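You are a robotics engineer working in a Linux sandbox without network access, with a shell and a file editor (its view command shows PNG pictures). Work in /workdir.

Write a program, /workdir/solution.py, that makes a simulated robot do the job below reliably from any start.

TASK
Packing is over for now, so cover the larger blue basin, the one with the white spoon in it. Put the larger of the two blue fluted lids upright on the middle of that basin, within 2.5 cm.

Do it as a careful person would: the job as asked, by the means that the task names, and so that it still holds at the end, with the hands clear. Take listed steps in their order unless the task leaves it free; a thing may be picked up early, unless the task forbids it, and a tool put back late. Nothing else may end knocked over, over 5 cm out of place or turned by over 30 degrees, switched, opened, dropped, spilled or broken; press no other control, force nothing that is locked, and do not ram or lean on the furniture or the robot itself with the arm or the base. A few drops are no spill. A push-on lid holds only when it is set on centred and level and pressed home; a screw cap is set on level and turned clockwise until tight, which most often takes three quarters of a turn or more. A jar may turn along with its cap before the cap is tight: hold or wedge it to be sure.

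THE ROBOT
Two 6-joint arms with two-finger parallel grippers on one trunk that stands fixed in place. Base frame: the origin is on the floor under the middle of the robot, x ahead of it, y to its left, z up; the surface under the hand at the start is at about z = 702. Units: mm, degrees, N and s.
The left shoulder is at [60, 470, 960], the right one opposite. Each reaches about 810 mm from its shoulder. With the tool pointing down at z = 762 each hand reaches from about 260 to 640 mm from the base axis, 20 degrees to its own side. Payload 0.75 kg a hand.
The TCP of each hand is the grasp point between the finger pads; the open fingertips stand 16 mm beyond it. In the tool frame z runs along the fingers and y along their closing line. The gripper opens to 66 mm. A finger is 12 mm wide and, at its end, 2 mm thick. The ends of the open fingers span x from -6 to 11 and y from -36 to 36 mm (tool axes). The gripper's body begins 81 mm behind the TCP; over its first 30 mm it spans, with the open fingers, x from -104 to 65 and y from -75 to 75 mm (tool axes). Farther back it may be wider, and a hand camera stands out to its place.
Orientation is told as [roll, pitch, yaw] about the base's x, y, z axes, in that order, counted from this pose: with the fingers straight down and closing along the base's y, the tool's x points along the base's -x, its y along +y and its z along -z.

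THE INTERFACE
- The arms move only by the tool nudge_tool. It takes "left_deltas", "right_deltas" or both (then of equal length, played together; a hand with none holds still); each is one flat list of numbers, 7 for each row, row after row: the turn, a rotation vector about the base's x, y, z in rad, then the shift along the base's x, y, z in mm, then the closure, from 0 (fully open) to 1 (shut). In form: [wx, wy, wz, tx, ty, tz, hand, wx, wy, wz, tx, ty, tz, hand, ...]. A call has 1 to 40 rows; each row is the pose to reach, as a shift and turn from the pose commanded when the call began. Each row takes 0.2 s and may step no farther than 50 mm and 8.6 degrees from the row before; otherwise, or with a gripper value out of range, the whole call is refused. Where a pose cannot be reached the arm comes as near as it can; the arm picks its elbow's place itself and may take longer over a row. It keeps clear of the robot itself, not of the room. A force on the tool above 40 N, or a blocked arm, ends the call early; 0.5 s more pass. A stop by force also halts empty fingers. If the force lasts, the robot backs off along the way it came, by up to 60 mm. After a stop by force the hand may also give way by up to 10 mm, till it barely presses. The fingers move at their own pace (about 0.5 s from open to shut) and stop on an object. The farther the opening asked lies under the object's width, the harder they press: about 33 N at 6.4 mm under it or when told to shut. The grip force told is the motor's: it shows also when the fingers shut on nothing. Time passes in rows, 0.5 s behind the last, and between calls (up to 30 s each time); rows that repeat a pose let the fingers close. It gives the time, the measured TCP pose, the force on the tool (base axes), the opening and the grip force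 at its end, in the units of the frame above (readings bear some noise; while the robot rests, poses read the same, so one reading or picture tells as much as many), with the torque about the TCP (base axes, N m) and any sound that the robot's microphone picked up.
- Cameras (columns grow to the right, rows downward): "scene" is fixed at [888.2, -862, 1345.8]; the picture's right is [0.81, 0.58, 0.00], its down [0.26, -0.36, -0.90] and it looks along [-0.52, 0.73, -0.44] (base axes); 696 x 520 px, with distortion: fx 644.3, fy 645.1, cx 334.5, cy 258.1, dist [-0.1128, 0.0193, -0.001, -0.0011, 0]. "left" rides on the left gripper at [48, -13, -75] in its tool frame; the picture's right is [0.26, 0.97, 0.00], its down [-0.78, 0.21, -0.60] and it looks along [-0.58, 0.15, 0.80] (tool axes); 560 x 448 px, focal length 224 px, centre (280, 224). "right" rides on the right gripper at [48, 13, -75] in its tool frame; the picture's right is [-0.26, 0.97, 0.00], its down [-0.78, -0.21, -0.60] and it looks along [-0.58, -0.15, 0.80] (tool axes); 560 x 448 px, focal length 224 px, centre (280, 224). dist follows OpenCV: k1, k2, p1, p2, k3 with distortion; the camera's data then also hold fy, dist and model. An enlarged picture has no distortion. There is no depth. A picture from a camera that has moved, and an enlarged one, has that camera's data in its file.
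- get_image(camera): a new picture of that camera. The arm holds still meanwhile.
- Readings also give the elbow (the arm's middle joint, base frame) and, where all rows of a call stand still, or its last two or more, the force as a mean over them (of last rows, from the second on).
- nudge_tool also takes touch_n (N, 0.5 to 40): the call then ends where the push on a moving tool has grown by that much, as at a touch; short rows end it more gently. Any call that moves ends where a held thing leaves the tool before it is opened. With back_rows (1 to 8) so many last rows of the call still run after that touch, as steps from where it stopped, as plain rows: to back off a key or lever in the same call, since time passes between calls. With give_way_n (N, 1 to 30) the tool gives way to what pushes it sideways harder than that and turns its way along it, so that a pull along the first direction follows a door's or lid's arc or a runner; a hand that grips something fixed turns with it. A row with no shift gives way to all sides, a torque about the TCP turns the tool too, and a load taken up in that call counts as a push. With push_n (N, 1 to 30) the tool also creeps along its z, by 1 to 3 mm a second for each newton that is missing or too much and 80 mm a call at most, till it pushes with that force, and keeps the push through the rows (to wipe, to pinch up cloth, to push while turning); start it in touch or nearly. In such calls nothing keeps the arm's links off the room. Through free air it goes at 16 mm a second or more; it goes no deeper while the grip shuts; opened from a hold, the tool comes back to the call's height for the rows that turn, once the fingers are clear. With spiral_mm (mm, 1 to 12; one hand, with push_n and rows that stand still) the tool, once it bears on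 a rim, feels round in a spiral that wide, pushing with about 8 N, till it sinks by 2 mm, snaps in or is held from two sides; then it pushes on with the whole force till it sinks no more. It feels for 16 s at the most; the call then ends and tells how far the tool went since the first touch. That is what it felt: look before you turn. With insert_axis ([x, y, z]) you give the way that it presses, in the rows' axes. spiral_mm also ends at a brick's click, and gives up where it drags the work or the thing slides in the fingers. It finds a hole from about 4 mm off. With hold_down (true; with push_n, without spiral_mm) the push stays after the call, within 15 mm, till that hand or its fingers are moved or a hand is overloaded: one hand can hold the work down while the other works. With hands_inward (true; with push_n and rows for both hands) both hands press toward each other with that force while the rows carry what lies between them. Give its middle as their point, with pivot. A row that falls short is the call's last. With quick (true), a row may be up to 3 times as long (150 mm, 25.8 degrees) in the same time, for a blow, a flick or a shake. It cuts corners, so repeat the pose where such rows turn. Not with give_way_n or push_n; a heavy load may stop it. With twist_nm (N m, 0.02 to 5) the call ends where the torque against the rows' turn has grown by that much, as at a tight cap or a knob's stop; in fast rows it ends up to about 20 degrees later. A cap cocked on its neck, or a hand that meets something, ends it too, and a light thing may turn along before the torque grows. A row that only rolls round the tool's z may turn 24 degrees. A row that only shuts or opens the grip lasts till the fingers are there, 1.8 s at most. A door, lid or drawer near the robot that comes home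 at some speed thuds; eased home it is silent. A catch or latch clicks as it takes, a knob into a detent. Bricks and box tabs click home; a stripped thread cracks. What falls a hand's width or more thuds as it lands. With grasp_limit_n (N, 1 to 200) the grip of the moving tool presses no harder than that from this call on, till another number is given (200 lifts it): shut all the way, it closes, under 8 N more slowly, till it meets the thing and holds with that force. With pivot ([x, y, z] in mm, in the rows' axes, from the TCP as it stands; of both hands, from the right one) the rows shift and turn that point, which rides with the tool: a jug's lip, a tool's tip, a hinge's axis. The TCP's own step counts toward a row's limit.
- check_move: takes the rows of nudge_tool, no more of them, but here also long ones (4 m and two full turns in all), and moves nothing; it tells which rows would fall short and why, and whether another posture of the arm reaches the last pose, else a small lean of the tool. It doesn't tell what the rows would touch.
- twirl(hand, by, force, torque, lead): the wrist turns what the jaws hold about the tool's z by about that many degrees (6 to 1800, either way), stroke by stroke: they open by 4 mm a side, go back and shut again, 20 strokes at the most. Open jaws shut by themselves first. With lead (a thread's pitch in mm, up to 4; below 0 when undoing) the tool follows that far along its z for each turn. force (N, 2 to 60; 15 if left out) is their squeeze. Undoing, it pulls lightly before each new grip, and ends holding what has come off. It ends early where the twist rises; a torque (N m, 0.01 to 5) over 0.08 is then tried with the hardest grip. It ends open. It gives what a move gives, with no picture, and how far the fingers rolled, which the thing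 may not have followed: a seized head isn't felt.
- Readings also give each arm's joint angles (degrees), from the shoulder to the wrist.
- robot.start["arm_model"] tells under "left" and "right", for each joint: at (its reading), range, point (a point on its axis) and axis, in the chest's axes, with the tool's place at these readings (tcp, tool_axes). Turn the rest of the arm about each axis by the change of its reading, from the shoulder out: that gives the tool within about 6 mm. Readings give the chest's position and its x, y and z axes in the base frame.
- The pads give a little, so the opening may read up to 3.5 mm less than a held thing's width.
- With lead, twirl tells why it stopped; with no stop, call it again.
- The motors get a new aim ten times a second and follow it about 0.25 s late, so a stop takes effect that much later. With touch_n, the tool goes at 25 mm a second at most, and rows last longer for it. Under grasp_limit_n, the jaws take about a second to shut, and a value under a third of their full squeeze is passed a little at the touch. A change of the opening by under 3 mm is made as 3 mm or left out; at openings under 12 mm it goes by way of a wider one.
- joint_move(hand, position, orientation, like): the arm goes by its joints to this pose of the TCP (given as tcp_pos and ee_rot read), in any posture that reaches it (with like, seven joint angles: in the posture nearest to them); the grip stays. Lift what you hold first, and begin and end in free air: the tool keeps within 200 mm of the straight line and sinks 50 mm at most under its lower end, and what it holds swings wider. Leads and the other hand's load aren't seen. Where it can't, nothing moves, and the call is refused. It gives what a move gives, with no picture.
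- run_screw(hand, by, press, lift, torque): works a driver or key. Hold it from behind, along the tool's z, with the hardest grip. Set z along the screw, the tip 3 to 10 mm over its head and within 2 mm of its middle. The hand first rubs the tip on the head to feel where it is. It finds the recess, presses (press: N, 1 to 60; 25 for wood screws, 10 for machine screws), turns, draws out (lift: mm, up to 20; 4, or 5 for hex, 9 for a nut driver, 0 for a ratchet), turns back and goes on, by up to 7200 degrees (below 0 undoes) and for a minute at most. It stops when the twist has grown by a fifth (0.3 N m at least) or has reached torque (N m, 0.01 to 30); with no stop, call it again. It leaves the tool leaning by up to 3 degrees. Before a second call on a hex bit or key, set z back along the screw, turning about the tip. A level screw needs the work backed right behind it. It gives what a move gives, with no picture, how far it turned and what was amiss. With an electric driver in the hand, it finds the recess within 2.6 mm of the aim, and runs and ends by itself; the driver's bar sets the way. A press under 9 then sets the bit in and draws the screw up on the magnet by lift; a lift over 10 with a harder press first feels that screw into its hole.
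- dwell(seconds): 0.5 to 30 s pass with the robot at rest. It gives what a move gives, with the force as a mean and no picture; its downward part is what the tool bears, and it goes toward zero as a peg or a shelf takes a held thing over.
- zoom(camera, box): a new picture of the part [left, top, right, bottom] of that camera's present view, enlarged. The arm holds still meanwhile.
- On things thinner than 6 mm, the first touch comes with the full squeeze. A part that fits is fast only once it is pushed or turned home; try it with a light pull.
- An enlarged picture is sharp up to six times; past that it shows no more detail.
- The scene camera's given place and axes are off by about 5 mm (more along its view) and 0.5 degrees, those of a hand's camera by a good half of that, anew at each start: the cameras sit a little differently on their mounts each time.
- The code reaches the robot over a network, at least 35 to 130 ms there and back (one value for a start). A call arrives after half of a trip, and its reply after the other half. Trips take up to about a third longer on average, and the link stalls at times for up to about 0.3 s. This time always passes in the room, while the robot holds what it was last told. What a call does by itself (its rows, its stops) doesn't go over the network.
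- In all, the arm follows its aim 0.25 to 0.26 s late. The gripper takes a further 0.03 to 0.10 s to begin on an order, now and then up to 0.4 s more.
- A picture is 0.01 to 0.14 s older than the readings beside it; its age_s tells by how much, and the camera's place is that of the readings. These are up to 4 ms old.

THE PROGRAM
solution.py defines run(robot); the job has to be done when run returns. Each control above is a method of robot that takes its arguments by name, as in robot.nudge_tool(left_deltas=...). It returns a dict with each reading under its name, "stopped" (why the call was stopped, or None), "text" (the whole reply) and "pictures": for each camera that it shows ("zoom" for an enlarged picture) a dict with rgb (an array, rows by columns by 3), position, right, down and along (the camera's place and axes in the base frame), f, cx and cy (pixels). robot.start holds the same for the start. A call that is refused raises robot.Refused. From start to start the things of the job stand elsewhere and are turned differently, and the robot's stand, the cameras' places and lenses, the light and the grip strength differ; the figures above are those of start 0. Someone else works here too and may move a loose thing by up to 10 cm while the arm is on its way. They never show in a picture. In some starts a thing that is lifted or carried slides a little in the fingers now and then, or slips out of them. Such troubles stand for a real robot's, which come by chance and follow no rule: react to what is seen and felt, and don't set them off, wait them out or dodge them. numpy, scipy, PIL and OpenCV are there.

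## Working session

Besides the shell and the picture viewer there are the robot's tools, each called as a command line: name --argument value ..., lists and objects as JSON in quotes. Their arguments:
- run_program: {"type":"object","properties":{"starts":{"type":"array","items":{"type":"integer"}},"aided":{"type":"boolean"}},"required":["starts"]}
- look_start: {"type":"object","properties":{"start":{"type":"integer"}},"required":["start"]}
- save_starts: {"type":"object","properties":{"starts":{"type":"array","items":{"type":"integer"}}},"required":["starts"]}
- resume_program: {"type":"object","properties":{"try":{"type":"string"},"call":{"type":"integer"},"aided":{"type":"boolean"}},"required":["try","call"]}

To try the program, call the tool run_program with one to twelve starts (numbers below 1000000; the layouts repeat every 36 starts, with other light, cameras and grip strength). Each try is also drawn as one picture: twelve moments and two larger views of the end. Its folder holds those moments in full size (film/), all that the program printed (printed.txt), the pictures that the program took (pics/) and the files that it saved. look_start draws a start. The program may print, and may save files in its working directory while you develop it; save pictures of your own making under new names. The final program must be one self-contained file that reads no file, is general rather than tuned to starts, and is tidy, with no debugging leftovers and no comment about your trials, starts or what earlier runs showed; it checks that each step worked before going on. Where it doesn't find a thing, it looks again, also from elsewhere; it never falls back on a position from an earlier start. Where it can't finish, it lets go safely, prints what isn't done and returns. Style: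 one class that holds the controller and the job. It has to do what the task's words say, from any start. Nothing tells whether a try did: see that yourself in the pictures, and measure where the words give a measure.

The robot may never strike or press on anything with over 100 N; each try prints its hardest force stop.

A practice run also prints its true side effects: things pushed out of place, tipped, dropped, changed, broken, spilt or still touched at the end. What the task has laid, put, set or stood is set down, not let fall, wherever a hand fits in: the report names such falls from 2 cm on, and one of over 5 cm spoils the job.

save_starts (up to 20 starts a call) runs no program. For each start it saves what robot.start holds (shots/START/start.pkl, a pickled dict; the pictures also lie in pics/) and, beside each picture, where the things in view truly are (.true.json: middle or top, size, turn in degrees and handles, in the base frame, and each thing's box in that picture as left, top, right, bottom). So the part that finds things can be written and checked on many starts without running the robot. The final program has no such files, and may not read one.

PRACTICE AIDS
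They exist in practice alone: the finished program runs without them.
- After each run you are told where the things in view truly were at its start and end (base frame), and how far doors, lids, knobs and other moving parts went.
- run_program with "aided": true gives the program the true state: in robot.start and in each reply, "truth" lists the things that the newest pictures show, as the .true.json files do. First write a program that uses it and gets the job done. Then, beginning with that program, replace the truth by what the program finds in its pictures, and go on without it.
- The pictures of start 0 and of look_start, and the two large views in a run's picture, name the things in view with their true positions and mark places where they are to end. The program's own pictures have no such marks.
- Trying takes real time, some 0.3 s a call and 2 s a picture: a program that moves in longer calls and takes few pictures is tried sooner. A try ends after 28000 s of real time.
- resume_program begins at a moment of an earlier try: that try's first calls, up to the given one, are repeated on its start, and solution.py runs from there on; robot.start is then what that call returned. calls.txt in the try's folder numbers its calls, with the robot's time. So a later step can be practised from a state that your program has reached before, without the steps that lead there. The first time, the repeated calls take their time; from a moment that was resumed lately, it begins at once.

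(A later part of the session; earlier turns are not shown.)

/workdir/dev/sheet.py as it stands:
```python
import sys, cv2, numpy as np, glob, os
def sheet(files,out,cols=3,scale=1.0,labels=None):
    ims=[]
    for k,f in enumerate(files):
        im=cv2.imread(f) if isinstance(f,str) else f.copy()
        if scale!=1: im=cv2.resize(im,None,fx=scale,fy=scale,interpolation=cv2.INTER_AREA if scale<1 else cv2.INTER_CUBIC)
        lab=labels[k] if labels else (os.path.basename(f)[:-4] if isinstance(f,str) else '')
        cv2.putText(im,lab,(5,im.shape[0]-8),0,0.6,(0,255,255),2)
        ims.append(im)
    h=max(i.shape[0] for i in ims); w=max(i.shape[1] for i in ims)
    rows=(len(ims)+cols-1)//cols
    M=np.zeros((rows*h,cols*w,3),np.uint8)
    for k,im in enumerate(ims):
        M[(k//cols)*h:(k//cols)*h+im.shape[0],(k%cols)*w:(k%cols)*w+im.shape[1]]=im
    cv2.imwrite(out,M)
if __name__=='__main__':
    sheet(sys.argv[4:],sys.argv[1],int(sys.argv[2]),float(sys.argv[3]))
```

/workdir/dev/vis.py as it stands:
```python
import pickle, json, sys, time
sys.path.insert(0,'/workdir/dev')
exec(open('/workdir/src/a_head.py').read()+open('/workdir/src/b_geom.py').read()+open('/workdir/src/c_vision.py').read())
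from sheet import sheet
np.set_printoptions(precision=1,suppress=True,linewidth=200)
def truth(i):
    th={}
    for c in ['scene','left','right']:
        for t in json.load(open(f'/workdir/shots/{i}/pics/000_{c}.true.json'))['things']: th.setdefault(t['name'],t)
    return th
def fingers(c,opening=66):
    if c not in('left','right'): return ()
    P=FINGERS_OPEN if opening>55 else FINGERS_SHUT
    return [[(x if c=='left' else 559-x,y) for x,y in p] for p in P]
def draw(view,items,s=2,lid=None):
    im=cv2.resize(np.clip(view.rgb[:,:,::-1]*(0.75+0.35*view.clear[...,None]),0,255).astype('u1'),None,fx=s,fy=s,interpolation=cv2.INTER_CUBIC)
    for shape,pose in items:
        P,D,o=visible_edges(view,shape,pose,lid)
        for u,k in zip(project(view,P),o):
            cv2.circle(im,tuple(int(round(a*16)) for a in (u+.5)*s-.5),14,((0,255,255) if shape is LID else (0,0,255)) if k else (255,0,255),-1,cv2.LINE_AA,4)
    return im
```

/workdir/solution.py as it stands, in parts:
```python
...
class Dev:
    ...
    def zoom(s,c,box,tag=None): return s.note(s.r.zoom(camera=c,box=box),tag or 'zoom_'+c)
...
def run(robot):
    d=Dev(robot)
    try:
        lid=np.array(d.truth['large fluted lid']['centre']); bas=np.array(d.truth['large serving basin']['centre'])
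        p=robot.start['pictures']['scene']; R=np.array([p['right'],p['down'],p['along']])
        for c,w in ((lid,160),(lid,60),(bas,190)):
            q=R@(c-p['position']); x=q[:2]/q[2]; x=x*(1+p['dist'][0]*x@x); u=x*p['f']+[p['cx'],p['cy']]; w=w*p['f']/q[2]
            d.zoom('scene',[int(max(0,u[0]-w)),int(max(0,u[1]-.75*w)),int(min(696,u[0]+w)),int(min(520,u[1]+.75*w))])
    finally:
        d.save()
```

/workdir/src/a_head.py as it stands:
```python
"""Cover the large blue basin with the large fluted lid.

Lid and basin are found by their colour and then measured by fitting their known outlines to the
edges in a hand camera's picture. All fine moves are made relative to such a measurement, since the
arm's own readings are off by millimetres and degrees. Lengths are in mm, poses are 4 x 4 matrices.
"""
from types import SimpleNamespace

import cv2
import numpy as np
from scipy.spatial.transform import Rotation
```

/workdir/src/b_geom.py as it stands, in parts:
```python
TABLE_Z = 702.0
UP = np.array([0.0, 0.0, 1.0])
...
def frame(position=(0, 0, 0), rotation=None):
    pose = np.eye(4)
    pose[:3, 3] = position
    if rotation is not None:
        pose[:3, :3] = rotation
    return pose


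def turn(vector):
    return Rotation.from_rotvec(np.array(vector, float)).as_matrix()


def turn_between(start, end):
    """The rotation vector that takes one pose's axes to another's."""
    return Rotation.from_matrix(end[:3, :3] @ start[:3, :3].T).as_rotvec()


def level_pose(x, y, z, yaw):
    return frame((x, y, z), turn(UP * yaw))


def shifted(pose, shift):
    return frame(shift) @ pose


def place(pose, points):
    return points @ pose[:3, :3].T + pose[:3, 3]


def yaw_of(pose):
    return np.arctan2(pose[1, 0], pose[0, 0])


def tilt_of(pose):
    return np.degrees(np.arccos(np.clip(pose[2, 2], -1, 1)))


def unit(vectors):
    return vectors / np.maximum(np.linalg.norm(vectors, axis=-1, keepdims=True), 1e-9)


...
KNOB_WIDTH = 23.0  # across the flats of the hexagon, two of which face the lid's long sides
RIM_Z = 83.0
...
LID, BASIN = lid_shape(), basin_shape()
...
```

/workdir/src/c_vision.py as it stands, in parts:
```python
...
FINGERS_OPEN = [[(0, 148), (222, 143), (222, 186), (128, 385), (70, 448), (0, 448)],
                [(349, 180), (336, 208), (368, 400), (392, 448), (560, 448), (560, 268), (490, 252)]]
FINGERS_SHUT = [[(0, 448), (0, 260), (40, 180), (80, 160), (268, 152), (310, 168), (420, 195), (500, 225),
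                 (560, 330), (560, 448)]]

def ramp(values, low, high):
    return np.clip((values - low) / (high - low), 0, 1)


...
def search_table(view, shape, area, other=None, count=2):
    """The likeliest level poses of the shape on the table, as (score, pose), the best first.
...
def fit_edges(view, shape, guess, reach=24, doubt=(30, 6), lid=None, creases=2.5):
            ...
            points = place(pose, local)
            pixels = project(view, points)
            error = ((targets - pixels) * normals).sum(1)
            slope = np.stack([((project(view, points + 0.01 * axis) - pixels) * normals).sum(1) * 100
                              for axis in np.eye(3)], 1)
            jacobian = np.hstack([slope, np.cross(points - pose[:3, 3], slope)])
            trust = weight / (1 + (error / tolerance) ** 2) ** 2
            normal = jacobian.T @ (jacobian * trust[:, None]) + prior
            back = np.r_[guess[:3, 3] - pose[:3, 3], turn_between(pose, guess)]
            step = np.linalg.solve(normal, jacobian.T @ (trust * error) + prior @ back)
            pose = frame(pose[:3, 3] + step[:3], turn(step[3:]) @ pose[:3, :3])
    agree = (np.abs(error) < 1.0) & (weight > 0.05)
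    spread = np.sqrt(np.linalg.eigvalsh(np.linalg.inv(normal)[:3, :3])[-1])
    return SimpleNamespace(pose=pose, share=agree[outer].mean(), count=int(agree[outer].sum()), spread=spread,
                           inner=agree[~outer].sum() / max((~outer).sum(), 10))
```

```bash
cd /workdir && cat > src/d_arm.py <<'E'
# ------------------------------------------------------------------------------------------ arms

HANDS = ("left", "right")
JOINTS = [0, 1, 3, 4, 5, 6]  # the readings also list a joint that never moves
SLACK = np.radians([0.17, 1.1, 0.5, 0.08, 0.25, 0.17])  # how far friction lets each joint trail its aim
ELBOW_BEND = np.radians(24)  # a straighter arm is too near the end of its reach
FINGERS_DOWN = np.diag([-1.0, 1.0, -1.0])


def arm_chain(start, hand):
    model = start["arm_model"][hand]
    chest = frame(start["chest position"], np.array(start["chest axes"]).T)
    tool = frame(model["tcp"], Rotation.from_matrix(np.array(model["tool_axes"]).T).as_matrix())
    at, limits, points, axes = (np.array(model[key], float)[JOINTS] for key in ("at", "range", "point", "axis"))
    limits = np.radians(limits + (5, -5))
    limits[2, 0] = ELBOW_BEND
    return SimpleNamespace(at=np.radians(at), limits=limits, points=place(chest, points),
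                           axes=unit(axes @ chest[:3, :3].T), tool=frame(chest[:3, 3]) @ tool)


def forward(chain, angles):
    """The tool's pose at these joint angles, and how it changes with each of them."""
    link, axes, points = np.eye(4), [], []
    for axis, point, rotation in zip(chain.axes, chain.points, turn(chain.axes * (angles - chain.at)[:, None])):
        axes.append(link[:3, :3] @ axis)
        points.append(place(link, point))
        link = link @ about(point, rotation)
    tool = link @ chain.tool
    return tool, np.hstack([np.cross(axes, tool[:3, 3] - points), axes]).T


def inverse(chain, goal, angles):
    """Joint angles that put the tool at the goal, from the given ones on; None if there are none."""
    for _ in range(25):
        tool, jacobian = forward(chain, angles)
        step = np.linalg.lstsq(jacobian, difference(tool, goal), rcond=None)[0]
        angles = angles + step / max(1.0, np.abs(step).max() / 0.35)
        if np.abs(step).max() < 1e-5:
            return angles
    return None


def within_reach(chain, goal):
    shoulder = chain.points[1]
    wrist = goal[:3, 3] - np.linalg.norm(chain.tool[:3, 3] - chain.points[4]) * goal[:3, 2]
    if np.linalg.norm(wrist - shoulder) > np.linalg.norm(np.diff(chain.points[[1, 2, 4]], axis=0), axis=1).sum():
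        return False
    angles = inverse(chain, goal, chain.at)
    return angles is not None and bool(np.all((angles > chain.limits[:, 0]) & (angles < chain.limits[:, 1])))


def pointing(position, yaw, lean=0.0):
    """A tool pose with the fingers down, then leant about their closing line to point toward yaw."""
    return frame(position, turn(UP * yaw) @ turn((0, -lean, 0)) @ FINGERS_DOWN)


def backed(tool, distance):
    return tool @ frame((0, 0, -distance))


E
python3 - <<'E'
p='/workdir/src/b_geom.py'; s=open(p).read()
s=s.replace('''def level_pose(''','''def difference(start, end):
    """The shift and the turn that take one pose to another, as six numbers."""
    return np.r_[end[:3, 3] - start[:3, 3], turn_between(start, end)]


def stepped(pose, step):
    return frame(pose[:3, 3] + step[:3], turn(step[3:]) @ pose[:3, :3])


def about(pivot, rotation):
    return frame(pivot - rotation @ pivot, rotation)


def level_pose(''')
open(p,'w').write(s)
p='/workdir/src/c_vision.py'; s=open(p).read()
s=s.replace('''            back = np.r_[guess[:3, 3] - pose[:3, 3], turn_between(pose, guess)]
            step = np.linalg.solve(normal, jacobian.T @ (trust * error) + prior @ back)
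            pose = frame(pose[:3, 3] + step[:3], turn(step[3:]) @ pose[:3, :3])
''','''            pull = jacobian.T @ (trust * error) + prior @ difference(pose, guess)
            pose = stepped(pose, np.linalg.solve(normal, pull))
''')
s=s.replace('''def ramp(values''','''def finger_outlines(hand, opening):
    polygons = FINGERS_OPEN if opening > 55 else FINGERS_SHUT
    return [[(x if hand == "left" else 559 - x, y) for x, y in polygon] for polygon in polygons]


def ramp(values''')
open(p,'w').write(s)
E
cat > src/e_job.py <<'E'
# ------------------------------------------------------------------------------------------- job

WORK_AREA = (200, 720, -850, 850)
SHELF_X = 172.0  # the robot's own shelf overhangs the table up to here
GRIP_Z = 52.0  # of the TCP over the lid's foot, with the fingertips just over the dome
PAD_X = 3.0  # the middle of the fingertips in the tool's frame
LOOK_FROM = {"lid": 230.0, "basin": 260.0}
CARRY_GAP = 35.0
TRIES = 8


def grip_pose(yaw, lean):
    """The tool in the lid's frame while it holds the knob."""
    return pointing((0, 0, GRIP_Z - 16), yaw, lean) @ frame((-PAD_X, 0, -16))


def aligned(pose, yaw):
    """Of a thing's two like poses, half a turn apart, the one nearer to this yaw."""
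    return pose if np.cos(yaw_of(pose) - yaw) >= 0 else pose @ level_pose(0, 0, 0, np.pi)


def raised(pose, height):
    return shifted(pose, UP * height)


def trusted(fit):
    return fit.share > 0.7 and fit.count >= 40 and fit.spread < 3.0


class CoverJob:
    """Drives the arms and cameras, and covers the basin with them."""

    def __init__(self, robot):
        self.robot = robot
        self.reading = robot.start
        self.chains = {hand: arm_chain(robot.start, hand) for hand in HANDS}
        self.closure = dict.fromkeys(HANDS, 0.0)
        self.trail = {hand: np.zeros(6) for hand in HANDS}  # how far each joint is behind its aim
        self.skew = {hand: np.eye(3) for hand in HANDS}  # turns the hand's read axes to its true ones
        self.lid = self.basin = None

    # ---- moving

    def read_tool(self, hand):
        axes = Rotation.from_euler("xyz", self.reading[f"{hand}_ee_rot"], degrees=True).as_matrix()
        return frame(self.reading[f"{hand}_tcp_pos"], axes @ FINGERS_DOWN)

    def tool(self, hand):
        read = self.read_tool(hand)
        return frame(read[:3, 3], self.skew[hand] @ read[:3, :3])

    def angles(self, hand):
        near = np.radians(self.reading[f"{hand}_joint angles"])[JOINTS]
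        exact = inverse(self.chains[hand], self.read_tool(hand), near)
        return near if exact is None else exact

    def opening(self, hand):
        return self.reading[f"{hand}_opening"]

    def send(self, hand, steps):
        rows = [float(value) for step in steps for value in (*step[3:], *step[:3], self.closure[hand])]
        self.reading = self.robot.nudge_tool(**{f"{hand}_deltas": rows})
        if self.reading["stopped"]:
            raise RuntimeError(f"the {hand} arm was stopped: {self.reading['stopped']}")

    def glide(self, hand, goal, pace):
        """One straight move to a goal as it would be read, with each joint led by its slack."""
        chain, angles = self.chains[hand], self.angles(hand)
        start, trail = self.read_tool(hand), self.trail[hand]
        way = difference(start, goal)
        count = int(np.ceil(1.5 * max(np.linalg.norm(way[:3]) / pace, np.linalg.norm(way[3:]) / 0.09, 1)))
        aims, lead = [forward(chain, angles + trail)[0]], trail
        shares = np.minimum(np.arange(1, count + 3) / count, 1)
        for share in shares * shares * (3 - 2 * shares):
            following = inverse(chain, stepped(start, share * way), angles)
            if following is None:
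                raise RuntimeError(f"the {hand} arm cannot reach that far")
            lead = np.where(np.abs(following - angles) > 3e-4, np.sign(following - angles) * SLACK, lead)
            angles, trail = following, trail + np.clip(lead - trail, -SLACK, SLACK)
            aims.append(forward(chain, angles + trail)[0])
        for first in range(0, len(aims) - 1, 40):
            self.send(hand, [difference(aims[first], aim) for aim in aims[first + 1:first + 41]])
        self.trail[hand] = np.clip(angles + trail - self.angles(hand), -SLACK, SLACK)

    def move(self, hand, goal, tolerance=6.0, pace=25.0):
        """Bring the tool to the goal, correcting until it is within tolerance (mm)."""
        goal = frame(goal[:3, 3], self.skew[hand].T @ goal[:3, :3])
        for _ in range(5):
            error = difference(self.read_tool(hand), goal)
            if max(np.linalg.norm(error[:3]), 120 * np.linalg.norm(error[3:])) < tolerance:
                return
            self.glide(hand, goal, pace)
        if np.linalg.norm(difference(self.read_tool(hand), goal)[:3]) > tolerance + 10:
            raise RuntimeError(f"the {hand} hand does not get to its goal")

    def set_fingers(self, hand, closure):
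        self.closure[hand] = closure
        self.send(hand, np.zeros((4, 6)))

    def park(self, hand):
        side = 1 if hand == "left" else -1
        self.move(hand, pointing((340, 440 * side, 1030), -0.5 * side), tolerance=40)

    def take_turn(self, hand):
        """Clear the other hand out of this one's way."""
        self.park(HANDS[1 - HANDS.index(hand)])

    # ---- seeing

    def look(self, camera, pictures=None):
        picture = (pictures or self.robot.get_image(camera=camera)["pictures"])[camera]
        if camera not in HANDS:
            return make_view(picture)
        view = make_view(picture, finger_outlines(camera, self.opening(camera)))
        view.pose = about(self.tool(camera)[:3, 3], self.skew[camera]) @ view.pose
        return view

    def level_by(self, hand, pose):
        """Learn the hand's true lean from a thing that stands level, and give that thing's true pose."""
        fix = turn(np.cross(pose[:3, 2], UP))
        self.skew[hand] = fix @ self.skew[hand]
        return about(self.tool(hand)[:3, 3], fix) @ pose

    def go_above(self, pose, distance):
        """Bring the better placed hand's camera over a thing, with the thing across its picture."""
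        target = pose[:3, 3] + 50 * UP
        hands = sorted(HANDS, key=lambda hand: np.linalg.norm(self.chains[hand].points[1] - target))
        for lean in np.radians([0, 10, 20, 30, 40]):
            for hand in hands:
                outward = target - self.chains[hand].points[1]
                side = -1 if hand == "left" else 1
                across = yaw_of(aligned(pose @ level_pose(0, 0, 0, side * np.radians(70)), side * 0.9))
                for yaw in (across, np.arctan2(outward[1], outward[0])):
                    post = backed(pointing(target, yaw, lean), distance)
                    if within_reach(self.chains[hand], post):
                        self.take_turn(hand)
                        self.move(hand, post, tolerance=15)
                        return hand
        return None

    def measure(self, view, shape, guess):
        """Fit a thing that stands on the table at the guess, or failing that within 13 cm of it."""
        x, y = guess[:2, 3]
        fit = fit_edges(view, shape, guess)
        if trusted(fit):
            return fit.pose
        for _, near in search_table(view, shape, (x - 130, x + 130, y - 130, y + 130)):
            fit = fit_edges(view, shape, near)
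            if trusted(fit):
                return aligned(fit.pose, yaw_of(guess))
        return None

    def inspect(self, shape, guess):
        """Look at a guess from above; gives the thing's pose if it is the right thing, else None."""
        hand = self.go_above(guess, LOOK_FROM[shape.name])
        if hand is None:
            return None
        pose = self.measure(self.look(hand), shape, guess)
        if pose is None or tilt_of(pose) > 12:
            return None
        pose = self.level_by(hand, pose)
        return pose if abs(pose[2, 3] - TABLE_Z) < 25 else None

    def guesses(self, shape):
        other = (BASIN, self.basin) if shape is LID else None
        found = [entry for camera in ("scene",) + HANDS
                 for entry in search_table(self.look(camera), shape, WORK_AREA, other)]
        return [pose for score, pose in sorted(found, key=lambda entry: -entry[0]) if score > 0.3]

    def find(self, shape, last):
        if last is not None:
            pose = self.inspect(shape, last)
            if pose is not None:
                return pose
        for guess in self.guesses(shape)[:4]:
            pose = self.inspect(shape, guess)
            if pose is not None:
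                return pose
        raise RuntimeError(f"the large {shape.name} was not found")

    # ---- handling the lid

    def choose_grip(self, target):
        """The hand, grip and end pose with which the lid can go from where it lies to the target."""
        options = [(lean + (25 if yaw % 180 == 0 else 0), hand, np.radians(yaw), np.radians(lean))
                   for hand in HANDS for yaw in range(0, 360, 60) for lean in (0, 8, 15, 21)]
        end = aligned(target, yaw_of(self.lid))
        for _, hand, yaw, lean in sorted(options, key=lambda option: option[0]):
            grip = grip_pose(yaw, lean)
            outward = end[:3, 3] + self.lid[:3, 3] - 2 * self.chains[hand].points[1]
            if np.cos(yaw_of(self.lid) + yaw - np.arctan2(outward[1], outward[0])) < 0.3:
                continue
            top = max(end[2, 3], self.lid[2, 3]) + CARRY_GAP
            poses = [backed(self.lid @ grip, LOOK_FROM["lid"]), self.lid @ grip, end @ grip]
            poses += [raised(pose, top - pose[2, 3]) @ grip for pose in (self.lid, end)]
            if all(within_reach(self.chains[hand], pose) for pose in poses):
                return hand, grip, end
        return None

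    def relay_spot(self):
        """A free place on the table beside the basin, on the lid's side, for changing hands."""
        beside = aligned(self.basin, 0.0)
        side = np.sign(place(np.linalg.inv(beside), self.lid[:3, 3])[1])
        x, y, _ = place(beside, np.array([-50, 205 * side, 0]))
        return level_pose(max(x, SHELF_X + 150), y, TABLE_Z, yaw_of(beside))

    def pick(self, hand, grip):
        self.take_turn(hand)
        self.move(hand, backed(self.lid @ grip, LOOK_FROM["lid"]), tolerance=15)
        distances, stage = (LOOK_FROM["lid"], 110, 35, 0), 0
        for _ in range(14):
            pose = self.measure(self.look(hand), LID, self.lid)
            if pose is None:
                raise RuntimeError("the lid is no longer under the hand")
            self.lid = self.level_by(hand, pose)
            error = np.linalg.norm(difference(self.tool(hand), backed(self.lid @ grip, distances[stage]))[:3])
            if stage == 3 and error < 2.0:
                break
            if stage < 3 and error < 5 + 0.2 * distances[stage]:
                stage += 1
            elif stage == 3 and error > 8:
                self.move(hand, backed(self.tool(hand), 35))
                stage = 2
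            self.move(hand, backed(self.lid @ grip, distances[stage]), 1.2 if stage == 3 else 3.0, pace=15)
        else:
            raise RuntimeError("the fingers could not be brought round the knob")
        self.set_fingers(hand, 1.0)
        if abs(self.opening(hand) - KNOB_WIDTH) > 6:
            raise RuntimeError("the fingers missed the knob")
        return np.linalg.inv(self.tool(hand)) @ self.lid

    def held_lid(self, hand, view, held):
        fit = fit_edges(view, LID, self.tool(hand) @ held, reach=10, doubt=(4, 5))
        return np.linalg.inv(self.tool(hand)) @ fit.pose if fit.share > 0.6 else held

    def carry(self, hand, held, pose, tolerance=4.0):
        self.move(hand, pose @ np.linalg.inv(held), tolerance, pace=14)

    def shift_lid(self):
        seat = raised(self.basin, RIM_Z)
        plan = self.choose_grip(seat)
        onto_basin = plan is not None
        plan = plan or self.choose_grip(self.relay_spot())
        if plan is None:
            raise RuntimeError("neither hand can carry the lid from where it lies")
        hand, grip, end = plan
        held = self.pick(hand, grip)
        start = raised(self.lid, 20)
        self.carry(hand, held, start)
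        held = self.held_lid(hand, self.look(hand), held)
        start[0, 3] += max(0, SHELF_X + 20 - place(start, LID.points)[:, 0].min())
        self.carry(hand, held, start)
        self.carry(hand, held, raised(start, end[2, 3] + CARRY_GAP - start[2, 3]))
        held = self.held_lid(hand, self.look(hand), held)
        for gap in (CARRY_GAP, 14, 14):
            self.carry(hand, held, raised(end, gap), 1.5)
            view = self.look(hand)
            held = self.held_lid(hand, view, held)
            if onto_basin:
                fit = fit_edges(view, BASIN, self.basin, reach=24, doubt=(12, 2), lid=self.tool(hand) @ held)
                if fit.share > 0.7 and fit.count > 20:
                    self.basin = fit.pose
                    end = aligned(raised(self.basin, RIM_Z), yaw_of(end))
        self.carry(hand, held, raised(end, 8), 1.2)
        self.look(hand)
        self.glide(hand, self.unskewed(hand, raised(end, -8) @ np.linalg.inv(held)), 5)
        self.look(hand)
        self.set_fingers(hand, 0.0)
        self.look(hand)
        self.lid = end
        self.move(hand, backed(self.tool(hand), 100), 15)
        self.look(hand)
        return onto_basin

    def unskewed(self, hand, goal):
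        return frame(goal[:3, 3], self.skew[hand].T @ goal[:3, :3])

    def run(self):
        for _ in range(3):
            self.basin = self.find(BASIN, self.basin)
            self.lid = self.find(LID, self.lid)
            if self.shift_lid():
                break
        hand = self.go_above(self.basin, 200)
        self.look(hand)
        self.robot.zoom(camera=hand, box=[140, 0, 420, 224])


def run(robot):
    CoverJob(robot).run()
E
cat > dev/debug.py <<'E'


# ==== debug wrapper (dev builds only)
import pickle as _pk, traceback as _tb
np.set_printoptions(precision=1, suppress=True, linewidth=200)
_LOG = []
def _show(p):
    return f'{p[:3,3]} yaw {np.degrees(yaw_of(p)):.1f} tilt {np.degrees(turn_between(level_pose(0,0,0,yaw_of(p)),p))[:2]}'
_fit0 = fit_edges
def fit_edges(view, shape, guess, **kw):
    r = _fit0(view, shape, guess, **kw)
    k = getattr(view, 'index', -1)
    _LOG.append(('fit', k, shape.name, guess, kw, vars(r)))
    _F.write(f'  fit v{k} {shape.name} {_show(r.pose)} d {np.linalg.norm(r.pose[:3,3]-guess[:3,3]):.1f} sh {r.share:.2f} n {r.count} sp {r.spread:.1f} in {r.inner:.2f}\n')
    return r
_mv0 = make_view
def make_view(picture, covered=()):
    v = _mv0(picture, covered); v.picture = picture; v.covered = covered
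    return v
_look0 = CoverJob.look
def _look(self, camera, *a, **k):
    v = _look0(self, camera, *a, **k)
    v.index = sum(e[0] == 'view' for e in _LOG)
    ok, png = cv2.imencode('.png', np.asarray(v.picture['rgb']))
    _LOG.append(('view', v.index, camera, dict(v.picture, rgb=png), v.covered, v.pose.copy(), self.tool(camera) if camera in HANDS else None))
    _F.write(f'look v{v.index} {camera} t {self.reading["clock"]}\n')
    return v
CoverJob.look = _look
_glide0 = CoverJob.glide
def _glide(self, hand, goal, *a, **k):
    e0 = difference(self.read_tool(hand), goal); q0 = self.angles(hand); tr0 = self.trail[hand].copy()
    try:
        return _glide0(self, hand, goal, *a, **k)
    finally:
        e = difference(self.read_tool(hand), goal); qg = inverse(self.chains[hand], goal, q0)
        if qg is not None:
            _LOG.append(('glide', hand, q0, tr0, qg, self.angles(hand), self.closure[hand]))
        _F.write(f'    glide {hand} to {goal[:3,3]} way {e0[:3]} err {e[:3]} {np.degrees(e[3:])} F {self.reading[hand+"_wrist_force"]} op {self.opening(hand)} {self.reading["stopped"] or ""}\n')
CoverJob.glide = _glide
def _trace(name):
    f0 = getattr(CoverJob, name, None)
    if f0 is None: return
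    def f(self, *a, **k):
        _F.write(f'> {name} {[x if isinstance(x,(str,float,int)) else getattr(x,"name","") for x in a]}\n')
        r = f0(self, *a, **k)
        _F.write(f'< {name} {_show(r) if isinstance(r,np.ndarray) and r.shape==(4,4) else r if isinstance(r,(bool,str,type(None))) else ""} op {self.opening("left")} {self.opening("right")}\n')
        return r
    setattr(CoverJob, name, f)
for _n in 'find inspect pick shift_lid set_fingers held_lid let_go set_down find_lid covered'.split(): _trace(_n)
_print0 = print
def print(*a):
    _print0(*a); _F.write('PRINT ' + ' '.join(map(str, a)) + '\n')
_run0 = run
def run(robot):
    global _F
    _F = open('trace.txt', 'w'); del _LOG[:]
    try:
        _run0(robot)
    except Exception:
        print(_tb.format_exc()[-700:])
    finally:
        _F.close(); _pk.dump(_LOG, open('log.pkl', 'wb'))
E
cat > build.sh <<'E'
#!/bin/bash
cd /workdir
cat src/a_head.py src/b_geom.py src/c_vision.py > /tmp/s.py
printf '\n\n' >> /tmp/s.py
cat src/d_arm.py src/e_job.py >> /tmp/s.py
[ "$1" = final ] || cat dev/debug.py >> /tmp/s.py
python3 - <<'P'
import re
s=open('/tmp/s.py').read()
s=re.sub(r'\n{4,}','\n\n\n',s)
open('/workdir/solution.py','w').write(s)
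compile(s,'solution.py','exec')
P
E
chmod +x build.sh && ./build.sh && cd dev && cat > t4.py <<'E'
import sys,pickle,time; sys.path.insert(0,'/workdir')
from vis import truth
from solution import *
for i in range(36):
    s=pickle.load(open(f'/workdir/shots/{i}/start.pkl','rb')); T=truth(i)
    j=CoverJob(SimpleNamespace(start=s))
    j.lid=level_pose(*T['large fluted lid']['centre'][:2],702,0); j.basin=level_pose(*T['large serving basin']['centre'][:2],702,0)
    def d(p):
        if p is None: return None
        z=p[1][:3,2]; return p[0],round(np.degrees(np.arctan2(p[1][0,1]*-1,p[1][1,1]))),round(np.degrees(np.arccos(-z[2])))
    t=time.time(); p=j.choose_grip(raised(j.basin,83)); o=[d(p)]
    if p is None:
        r=j.relay_spot(); o+=[r[:2,3],d(j.choose_grip(r))]; j.lid=r; o+=[d(j.choose_grip(raised(j.basin,83)))]
    sys.stdout.write(f'{i} {o} {time.time()-t:.1f}\n')
E
python3 t4.py
```

```text
0 [None, array([340.,  78.]), ('left', -120, 0), ('right', 60, 15)] 0.2
1 [('right', 60, 8)] 0.1
2 [('left', -60, 21)] 0.1
3 [None, array([322.,  48.]), ('left', -120, 0), ('right', 60, 8)] 0.2
4 [None, array([390.,  52.]), ('left', -120, 0), ('right', 60, 15)] 0.2
5 [None, array([340.,  42.]), ('left', -120, 0), ('right', 60, 8)] 0.2
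6 [('right', 60, 8)] 0.1
7 [('left', -60, 8)] 0.0
8 [('left', -60, 0)] 0.0
9 [('left', -60, 0)] 0.0
10 [None, array([340.,  63.]), ('left', -120, 0), ('right', 60, 8)] 0.2
11 [('right', 60, 0)] 0.0
12 [('left', -60, 15)] 0.1
13 [None, array([358.,  85.]), ('left', -120, 0), ('right', 60, 15)] 0.2
14 [('left', -60, 0)] 0.0
15 [('right', 60, 0)] 0.0
16 [('left', -60, 8)] 0.0
17 [('left', -60, 0)] 0.0
18 [('left', -60, 0)] 0.0
19 [None, array([340.,  68.]), ('left', -60, 0), ('right', 60, 8)] 0.2
20 [('right', 60, 0)] 0.0
21 [('right', 60, 21)] 0.1
22 [('right', 60, 8)] 0.1
23 [('right', 60, 15)] 0.1
24 [('left', -60, 8)] 0.1
25 [('left', -120, 0)] 0.0
26 [None, array([390., 116.]), ('left', -60, 0), None] 0.3
27 [('left', -120, 0)] 0.0
28 [None, array([376.,  85.]), ('left', -60, 0), ('right', 60, 21)] 0.2
29 [('left', -60, 15)] 0.1
30 [('right', 60, 0)] 0.0
31 [('right', 60, 0)] 0.0
32 [('right', 60, 0)] 0.0
33 [('left', -60, 0)] 0.0
34 [('right', 60, 15)] 0.1
35 [None, array([390.,  28.]), ('left', -60, 0), ('right', 60, 8)] 0.2
```

run_program --starts '[9]' --aided true

```text
start 9: the program ran to its end; ended at 66 s after 44 calls; force stops 0; side effects: none; picture: runs/006_start9/film.png
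truly, at the start (base frame, mm): large fluted lid middle [350.0, 316.0, 726.0], turned -90.0 degrees; large serving basin middle [390.0, -8.0, 743.0], turned -90.0 degrees; serving spoon middle [363.0, -17.0, 747.0], turned 39.0 degrees; icing crumb middle [335.0, -3.0, 707.0], turned -92.0 degrees; icing crumb middle [320.0, 21.0, 707.0], turned -92.0 degrees; broken biscuit middle [338.0, 24.0, 709.0], turned -92.0 degrees; icing crumb middle [326.0, 42.0, 708.0], turned -92.0 degrees; icing crumb middle [342.0, 42.0, 708.0], turned -93.0 degrees; ring biscuit middle [466.0, -14.0, 711.0], turned -92.0 degrees; ring biscuit middle [467.0, 25.0, 712.0], turned -92.0 degrees; four-ring packet middle [553.0, 627.0, 714.0], turned -97.0 degrees; full carrier bag middle [497.0, 725.0, 731.0], turned -102.0 degrees; crumpled film bag middle [633.0, 267.0, 710.0], its own corners [[592.0, 213.0, 710.0], [661.0, 206.0, 711.0], [673.0, 316.0, 709.0], [603.0, 323.0, 709.0]], 100% lying open; taped biscuit carton middle [706.0, -39.0, 822.0], turned -88.0 degrees
truly, at the end (base frame, mm): large fluted lid middle [391.0, -5.0, 806.0], turned -90.0 degrees; large serving basin middle [390.0, -8.0, 743.0], turned -90.0 degrees; taped biscuit carton middle [706.0, -39.0, 822.0], turned -88.0 degrees; crumpled film bag middle [633.0, 267.0, 710.0], its own corners [[592.0, 213.0, 710.0], [661.0, 206.0, 711.0], [673.0, 316.0, 709.0], [603.0, 323.0, 709.0]], 100% lying open
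CoverJob(robot).run()
    ~~~~~~~~~~~~~~~~~~~^^
  File "solution.py", line 708, in run
    if self.shift_lid():
       ~~~~~~~~~~~~~~^^
  File "solution.py", line 761, in f
    r = f0(self, *a, **k)
  File "solution.py", line 697, in shift_lid
    self.move(hand, backed(self.tool(hand), 100), 15)
    ~~~~~~~~~^^^^^^^^^^^^^^^^^^^^^^^^^^^^^^^^^^^^^^^^
  File "solution.py", line 518, in move
    self.glide(hand, goal, pace)
    ~~~~~~~~~~^^^^^^^^^^^^^^^^^^
  File "solution.py", line 749, in _glide
    return _glide0(self, hand, goal, *a, **k)
  File "solution.py", line 503, in glide
    raise RuntimeError(f"the {hand} arm cannot reach that far")
RuntimeError: the left arm cannot reach that far
```

```bash
cd /workdir && cat runs/006_start9/trace.txt; cat > dev/ov.py <<'E'
"""python3 ov.py run [views...]: overlays of the last fits in each view"""
import sys,pickle,glob; sys.path.insert(0,'/workdir/dev')
from vis import *
def load(run):
    d=glob.glob(f'/workdir/runs/{run}*')[0]
    return pickle.load(open(d+'/log.pkl','rb'))
def view_of(e):
    p=dict(e[3]); p['rgb']=cv2.imdecode(p['rgb'],1)
    v=make_view(p,e[4]); v.pose=e[5].copy(); v.tool=e[6]; v.camera=e[2]; return v
if __name__=='__main__':
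    L=load(sys.argv[1]); want=[int(a) for a in sys.argv[2:]]
    out=[];lab=[]
    for e in L:
        if e[0]=='view' and (e[1] in want or not want):
            v=view_of(e); fits={f[2]:f for f in L if f[0]=='fit' and f[1]==e[1]}
            s=1.15 if len(want)>4 or not want else 1.6
            if e[2]=='scene': s*=.8
            out.append(draw(v,[(LID if n=='lid' else BASIN,f[5]['pose']) for n,f in fits.items()],s,fits['basin'][4].get('lid') if 'basin' in fits else None)); lab.append(str(e[1]))
    sheet(out,'/workdir/dev/m0.png',2 if 0<len(want)<=4 else 3,1,lab)
E
```

```text
> find ['basin', '']
look v0 scene t 0.0
look v1 left t 0.0
look v2 right t 0.0
> inspect ['basin', '']
    glide right to [ 340. -440. 1030.] way [  52.  -415.8   71.3] err [ 0.8 -1.8 -8.8] [-1.5 -0.7  0.1] F [-0.3, 0.9, -8.1] op 66.0 
    glide left to [ 370.4   48.6 1008.1] way [   7.7 -402.1   19.6] err [-1.   0.8 10.7] [-0.7 -0.8  0.1] F [-11.7, 16.7, -7.9] op 66.0 
look v3 left t 14.4
  fit v3 basin [393.2  11.9 699.8] yaw -0.6 tilt [ 2.4 -0.6] d 7.4 sh 0.97 n 145 sp 0.5 in 0.99
< inspect [390.   -0.3 701.3] yaw -0.5 tilt [ 0. -0.] op 66.0 66.0
< find [390.   -0.3 701.3] yaw -0.5 tilt [ 0. -0.] op 66.0 66.0
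> find ['lid', '']
look v4 scene t 14.4
look v5 left t 14.4
look v6 right t 14.4
> inspect ['lid', '']
    glide left to [343. 320. 982.] way [-28.4 272.2 -15.4] err [ 1.4 -0.5  1.1] [ 0.4 -0.6  0.1] F [10.6, -7.5, 0.9] op 66.0 
look v7 left t 20.7
  fit v7 lid [346.9 322.3 703.9] yaw -1.1 tilt [0.2 0.9] d 5.0 sh 1.00 n 164 sp 0.4 in 0.67
< inspect [351.1 321.5 704. ] yaw -1.1 tilt [0. 0.] op 66.0 66.0
< find [351.1 321.5 704. ] yaw -1.1 tilt [0. 0.] op 66.0 66.0
> shift_lid []
> pick ['left', '']
    glide left to [352.5 318.8 986. ] way [10.9 -1.7  5.1] err [-1.4 -2.5  3.3] [-0.6 -0.6  0. ] F [-10.1, 6.2, -3.6] op 66.0 
look v8 left t 23.1
  fit v8 lid [350.3 321.6 704. ] yaw -1.0 tilt [0.  0.1] d 0.8 sh 1.00 n 158 sp 0.4 in 0.63
    glide left to [352.1 318.9 866. ] way [  -1.8   -2.4 -116.7] err [ 2.6 -3.   3.9] [-0.7 -1.  -0.2] F [2.1, 1.0, 7.0] op 66.0 
    glide left to [352.1 318.9 866. ] way [ 2.6 -3.   3.9] err [-0.7  0.9  0.5] [-0.1 -0.   0. ] F [0.8, 0.4, -7.4] op 66.0 
look v9 left t 28.1
  fit v9 lid [349.9 320.4 703.5] yaw -1.6 tilt [-0.3  0.1] d 1.4 sh 0.97 n 123 sp 0.3 in 0.70
    glide left to [351.5 318.5 790.5] way [ -1.3   0.5 -75. ] err [ 3.1 -2.3  1.4] [-0.1 -0.2  0.2] F [1.8, -2.8, 6.5] op 66.0 
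    glide left to [351.5 318.5 790.5] way [ 3.1 -2.3  1.4] err [ 1.8 -0.9  1.8] [-0.  -0.2  0.3] F [-8.3, 5.1, 2.6] op 66.0 
look v10 left t 32.3
  fit v10 lid [349.5 320.3 703.3] yaw -2.0 tilt [-0.3  0.2] d 1.0 sh 0.97 n 100 sp 0.2 in 0.47
    glide left to [351.2 318.2 755.3] way [  1.5  -1.2 -33.4] err [ 0.3 -0.5  0.5] [-0.  -0.1 -0.2] F [-7.6, 3.9, 5.9] op 66.0 
look v11 left t 34.2
  fit v11 lid [349.5 320.4 703.1] yaw -2.1 tilt [0.1 0.3] d 0.6 sh 1.00 n 51 sp 0.2 in 0.59
> set_fingers ['left', 1.0]
< set_fingers None op 25.2 66.0
< pick [ 2.6 -1.3 51.5] yaw 120.3 tilt [  90.9 -155.4] op 25.2 66.0
    glide left to [351.8 318.6 774.6] way [ 0.  0. 20.] err [-1.8  0.8 -1.3] [0.3 0.4 0. ] F [2.4, -1.4, -10.9] op 25.2 
look v12 left t 37.5
> held_lid ['left', '', '']
  fit v12 lid [352.7 319.1 724.5] yaw -2.2 tilt [-0.4 -0.6] d 0.8 sh 0.98 n 48 sp 0.3 in 0.41
< held_lid [ 2.2 -0.6 51.4] yaw 120.4 tilt [  91.2 -155.2] op 25.2 66.0
    glide left to [351.2 318.6 870.7] way [-2.4  0.8 94.8] err [-1.   0.2 -2. ] [-0.1  0.2 -0.1] F [-1.1, -0.1, -9.9] op 25.2 
look v13 left t 40.9
> held_lid ['left', '', '']
  fit v13 lid [351.3 320.1 817.6] yaw -2.7 tilt [-0.  -0.4] d 3.7 sh 1.00 n 50 sp 0.3 in 0.32
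< held_lid [ 2.  -0.2 55.1] yaw 121.2 tilt [-93.2 153.9] op 25.2 66.0
    glide left to [391.4  -2.  874.4] way [  39.2 -320.4    1.7] err [ 0.7 -0.6  9.9] [-0.9 -0.2  0.1] F [-16.5, 25.5, -2.6] op 25.2 
    glide left to [391.4  -2.  874.4] way [ 0.7 -0.6  9.9] err [ 1.  -0.3 10. ] [-0.9 -0.5  0.1] F [11.2, -18.1, -0.6] op 25.2 
    glide left to [391.4  -2.  874.4] way [ 1.  -0.3 10. ] err [ 0.5 -0.5  6.7] [-0.5 -0.6  0.1] F [16.5, -25.6, -2.7] op 25.2 
    glide left to [391.4  -2.  874.4] way [ 0.5 -0.5  6.7] err [1.  0.7 0. ] [-0.1 -0.   0.2] F [22.1, -29.4, -0.3] op 25.2 
look v14 left t 53.2
> held_lid ['left', '', '']
  fit v14 lid [389.8   1.5 819.4] yaw -0.3 tilt [-0.4  0.6] d 2.5 sh 0.70 n 38 sp 0.3 in 0.25
< held_lid [ 3.7  1.7 55. ] yaw 120.8 tilt [-91.8 154.1] op 25.2 66.0
  fit v14 basin [390.   -0.3 701.3] yaw -0.5 tilt [ 0. -0.] d 0.0 sh 0.00 n 0 sp inf in 0.00
    glide left to [390.   -5.  853.3] way [ -0.4  -2.3 -21.1] err [ 1.5 -1.2 -2. ] [ 0.5  0.1 -0.2] F [2.4, -3.1, 4.3] op 25.2 
    glide left to [390.   -5.  853.3] way [ 1.5 -1.2 -2. ] err [ 0.3 -0.8  0.8] [-0.1  0.1 -0. ] F [-16.1, 25.2, -1.2] op 25.2 
look v15 left t 56.3
> held_lid ['left', '', '']
  fit v15 lid [389.2  -2.3 797.8] yaw -1.2 tilt [ 0.1 -1.5] d 2.8 sh 0.86 n 43 sp 0.3 in 0.32
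< held_lid [ 1.6 -0.2 54.7] yaw 121.4 tilt [-93.6 153.1] op 25.2 66.0
  fit v15 basin [395.   -0.5 701.2] yaw -0.7 tilt [ 0.5 -1.7] d 5.0 sh 0.97 n 36 sp 2.1 in 0.00
    glide left to [395.4  -2.8 852.9] way [5.7 1.4 0.4] err [-0.8  0.1  0.4] [-0.2 -0.2 -0.1] F [-17.3, 24.6, -1.9] op 25.2 
look v16 left t 57.9
> held_lid ['left', '', '']
  fit v16 lid [396.4   0.1 798. ] yaw -0.1 tilt [ 0.4 -0.5] d 0.9 sh 0.86 n 43 sp 0.3 in 0.56
< held_lid [ 1.7  0.7 54.6] yaw 121.0 tilt [-92.2 153.6] op 25.2 66.0
  fit v16 basin [395.6  -0.7 701.3] yaw -0.4 tilt [ 0.1 -1.3] d 0.7 sh 1.00 n 31 sp 2.7 in 0.00
    glide left to [394.7  -3.4 846.9] way [-1.5 -0.5 -5.6] err [-0.6 -1.1  6.3] [-0.4 -0.2 -0.3] F [19.8, -27.7, -0.8] op 25.2 
    glide left to [394.7  -3.4 846.9] way [-0.6 -1.1  6.3] err [0.5 0.2 3.4] [-0.2 -0.2 -0.1] F [21.6, -29.4, -3.0] op 25.2 
    glide left to [394.7  -3.4 846.9] way [0.5 0.2 3.4] err [0.8 0.3 0.4] [0.1 0.2 0. ] F [3.4, -5.1, -6.3] op 25.2 
look v17 left t 62.2
    glide left to [394.7  -3.4 830.9] way [  0.8   0.3 -15.6] err [ 1.3 -1.4 -5.3] [0.2 0.  0.3] F [-3.7, 3.7, 6.8] op 25.2 
look v18 left t 64.3
> set_fingers ['left', 0.0]
< set_fingers None op 65.8 66.0
look v19 left t 66.4
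    glide left to [391.2  -3.2 936.2] way [ -2.2  -1.2 100. ] err [ -2.2  -1.2 100. ] [-0. -0.  0.] F [0.5, -0.9, -0.1] op 65.8 
PRINT CoverJob(robot).run()
    ~~~~~~~~~~~~~~~~~~~^^
  File "solution.py", line 708, in run
    if self.shift_lid():
       ~~~~~~~~~~~~~~^^
  File "solution.py", line 761, in f
    r = f0(self, *a, **k)
  File "solution.py", line 697, in shift_lid
    self.move(hand, backed(self.tool(hand), 100), 15)
    ~~~~~~~~~^^^^^^^^^^^^^^^^^^^^^^^^^^^^^^^^^^^^^^^^
  File "solution.py", line 518, in move
    self.glide(hand, goal, pace)
    ~~~~~~~~~~^^^^^^^^^^^^^^^^^^
  File "solution.py", line 749, in _glide
    return _glide0(self, hand, goal, *a, **k)
  File "solution.py", line 503, in glide
    raise RuntimeError(f"the {hand} arm cannot reach that far")
RuntimeError: the left arm cannot reach that far
```

```bash
cd /workdir/dev && python3 ov.py 006 3 10 11 12 13 14 15 17 19
```

```text
(no output)
```

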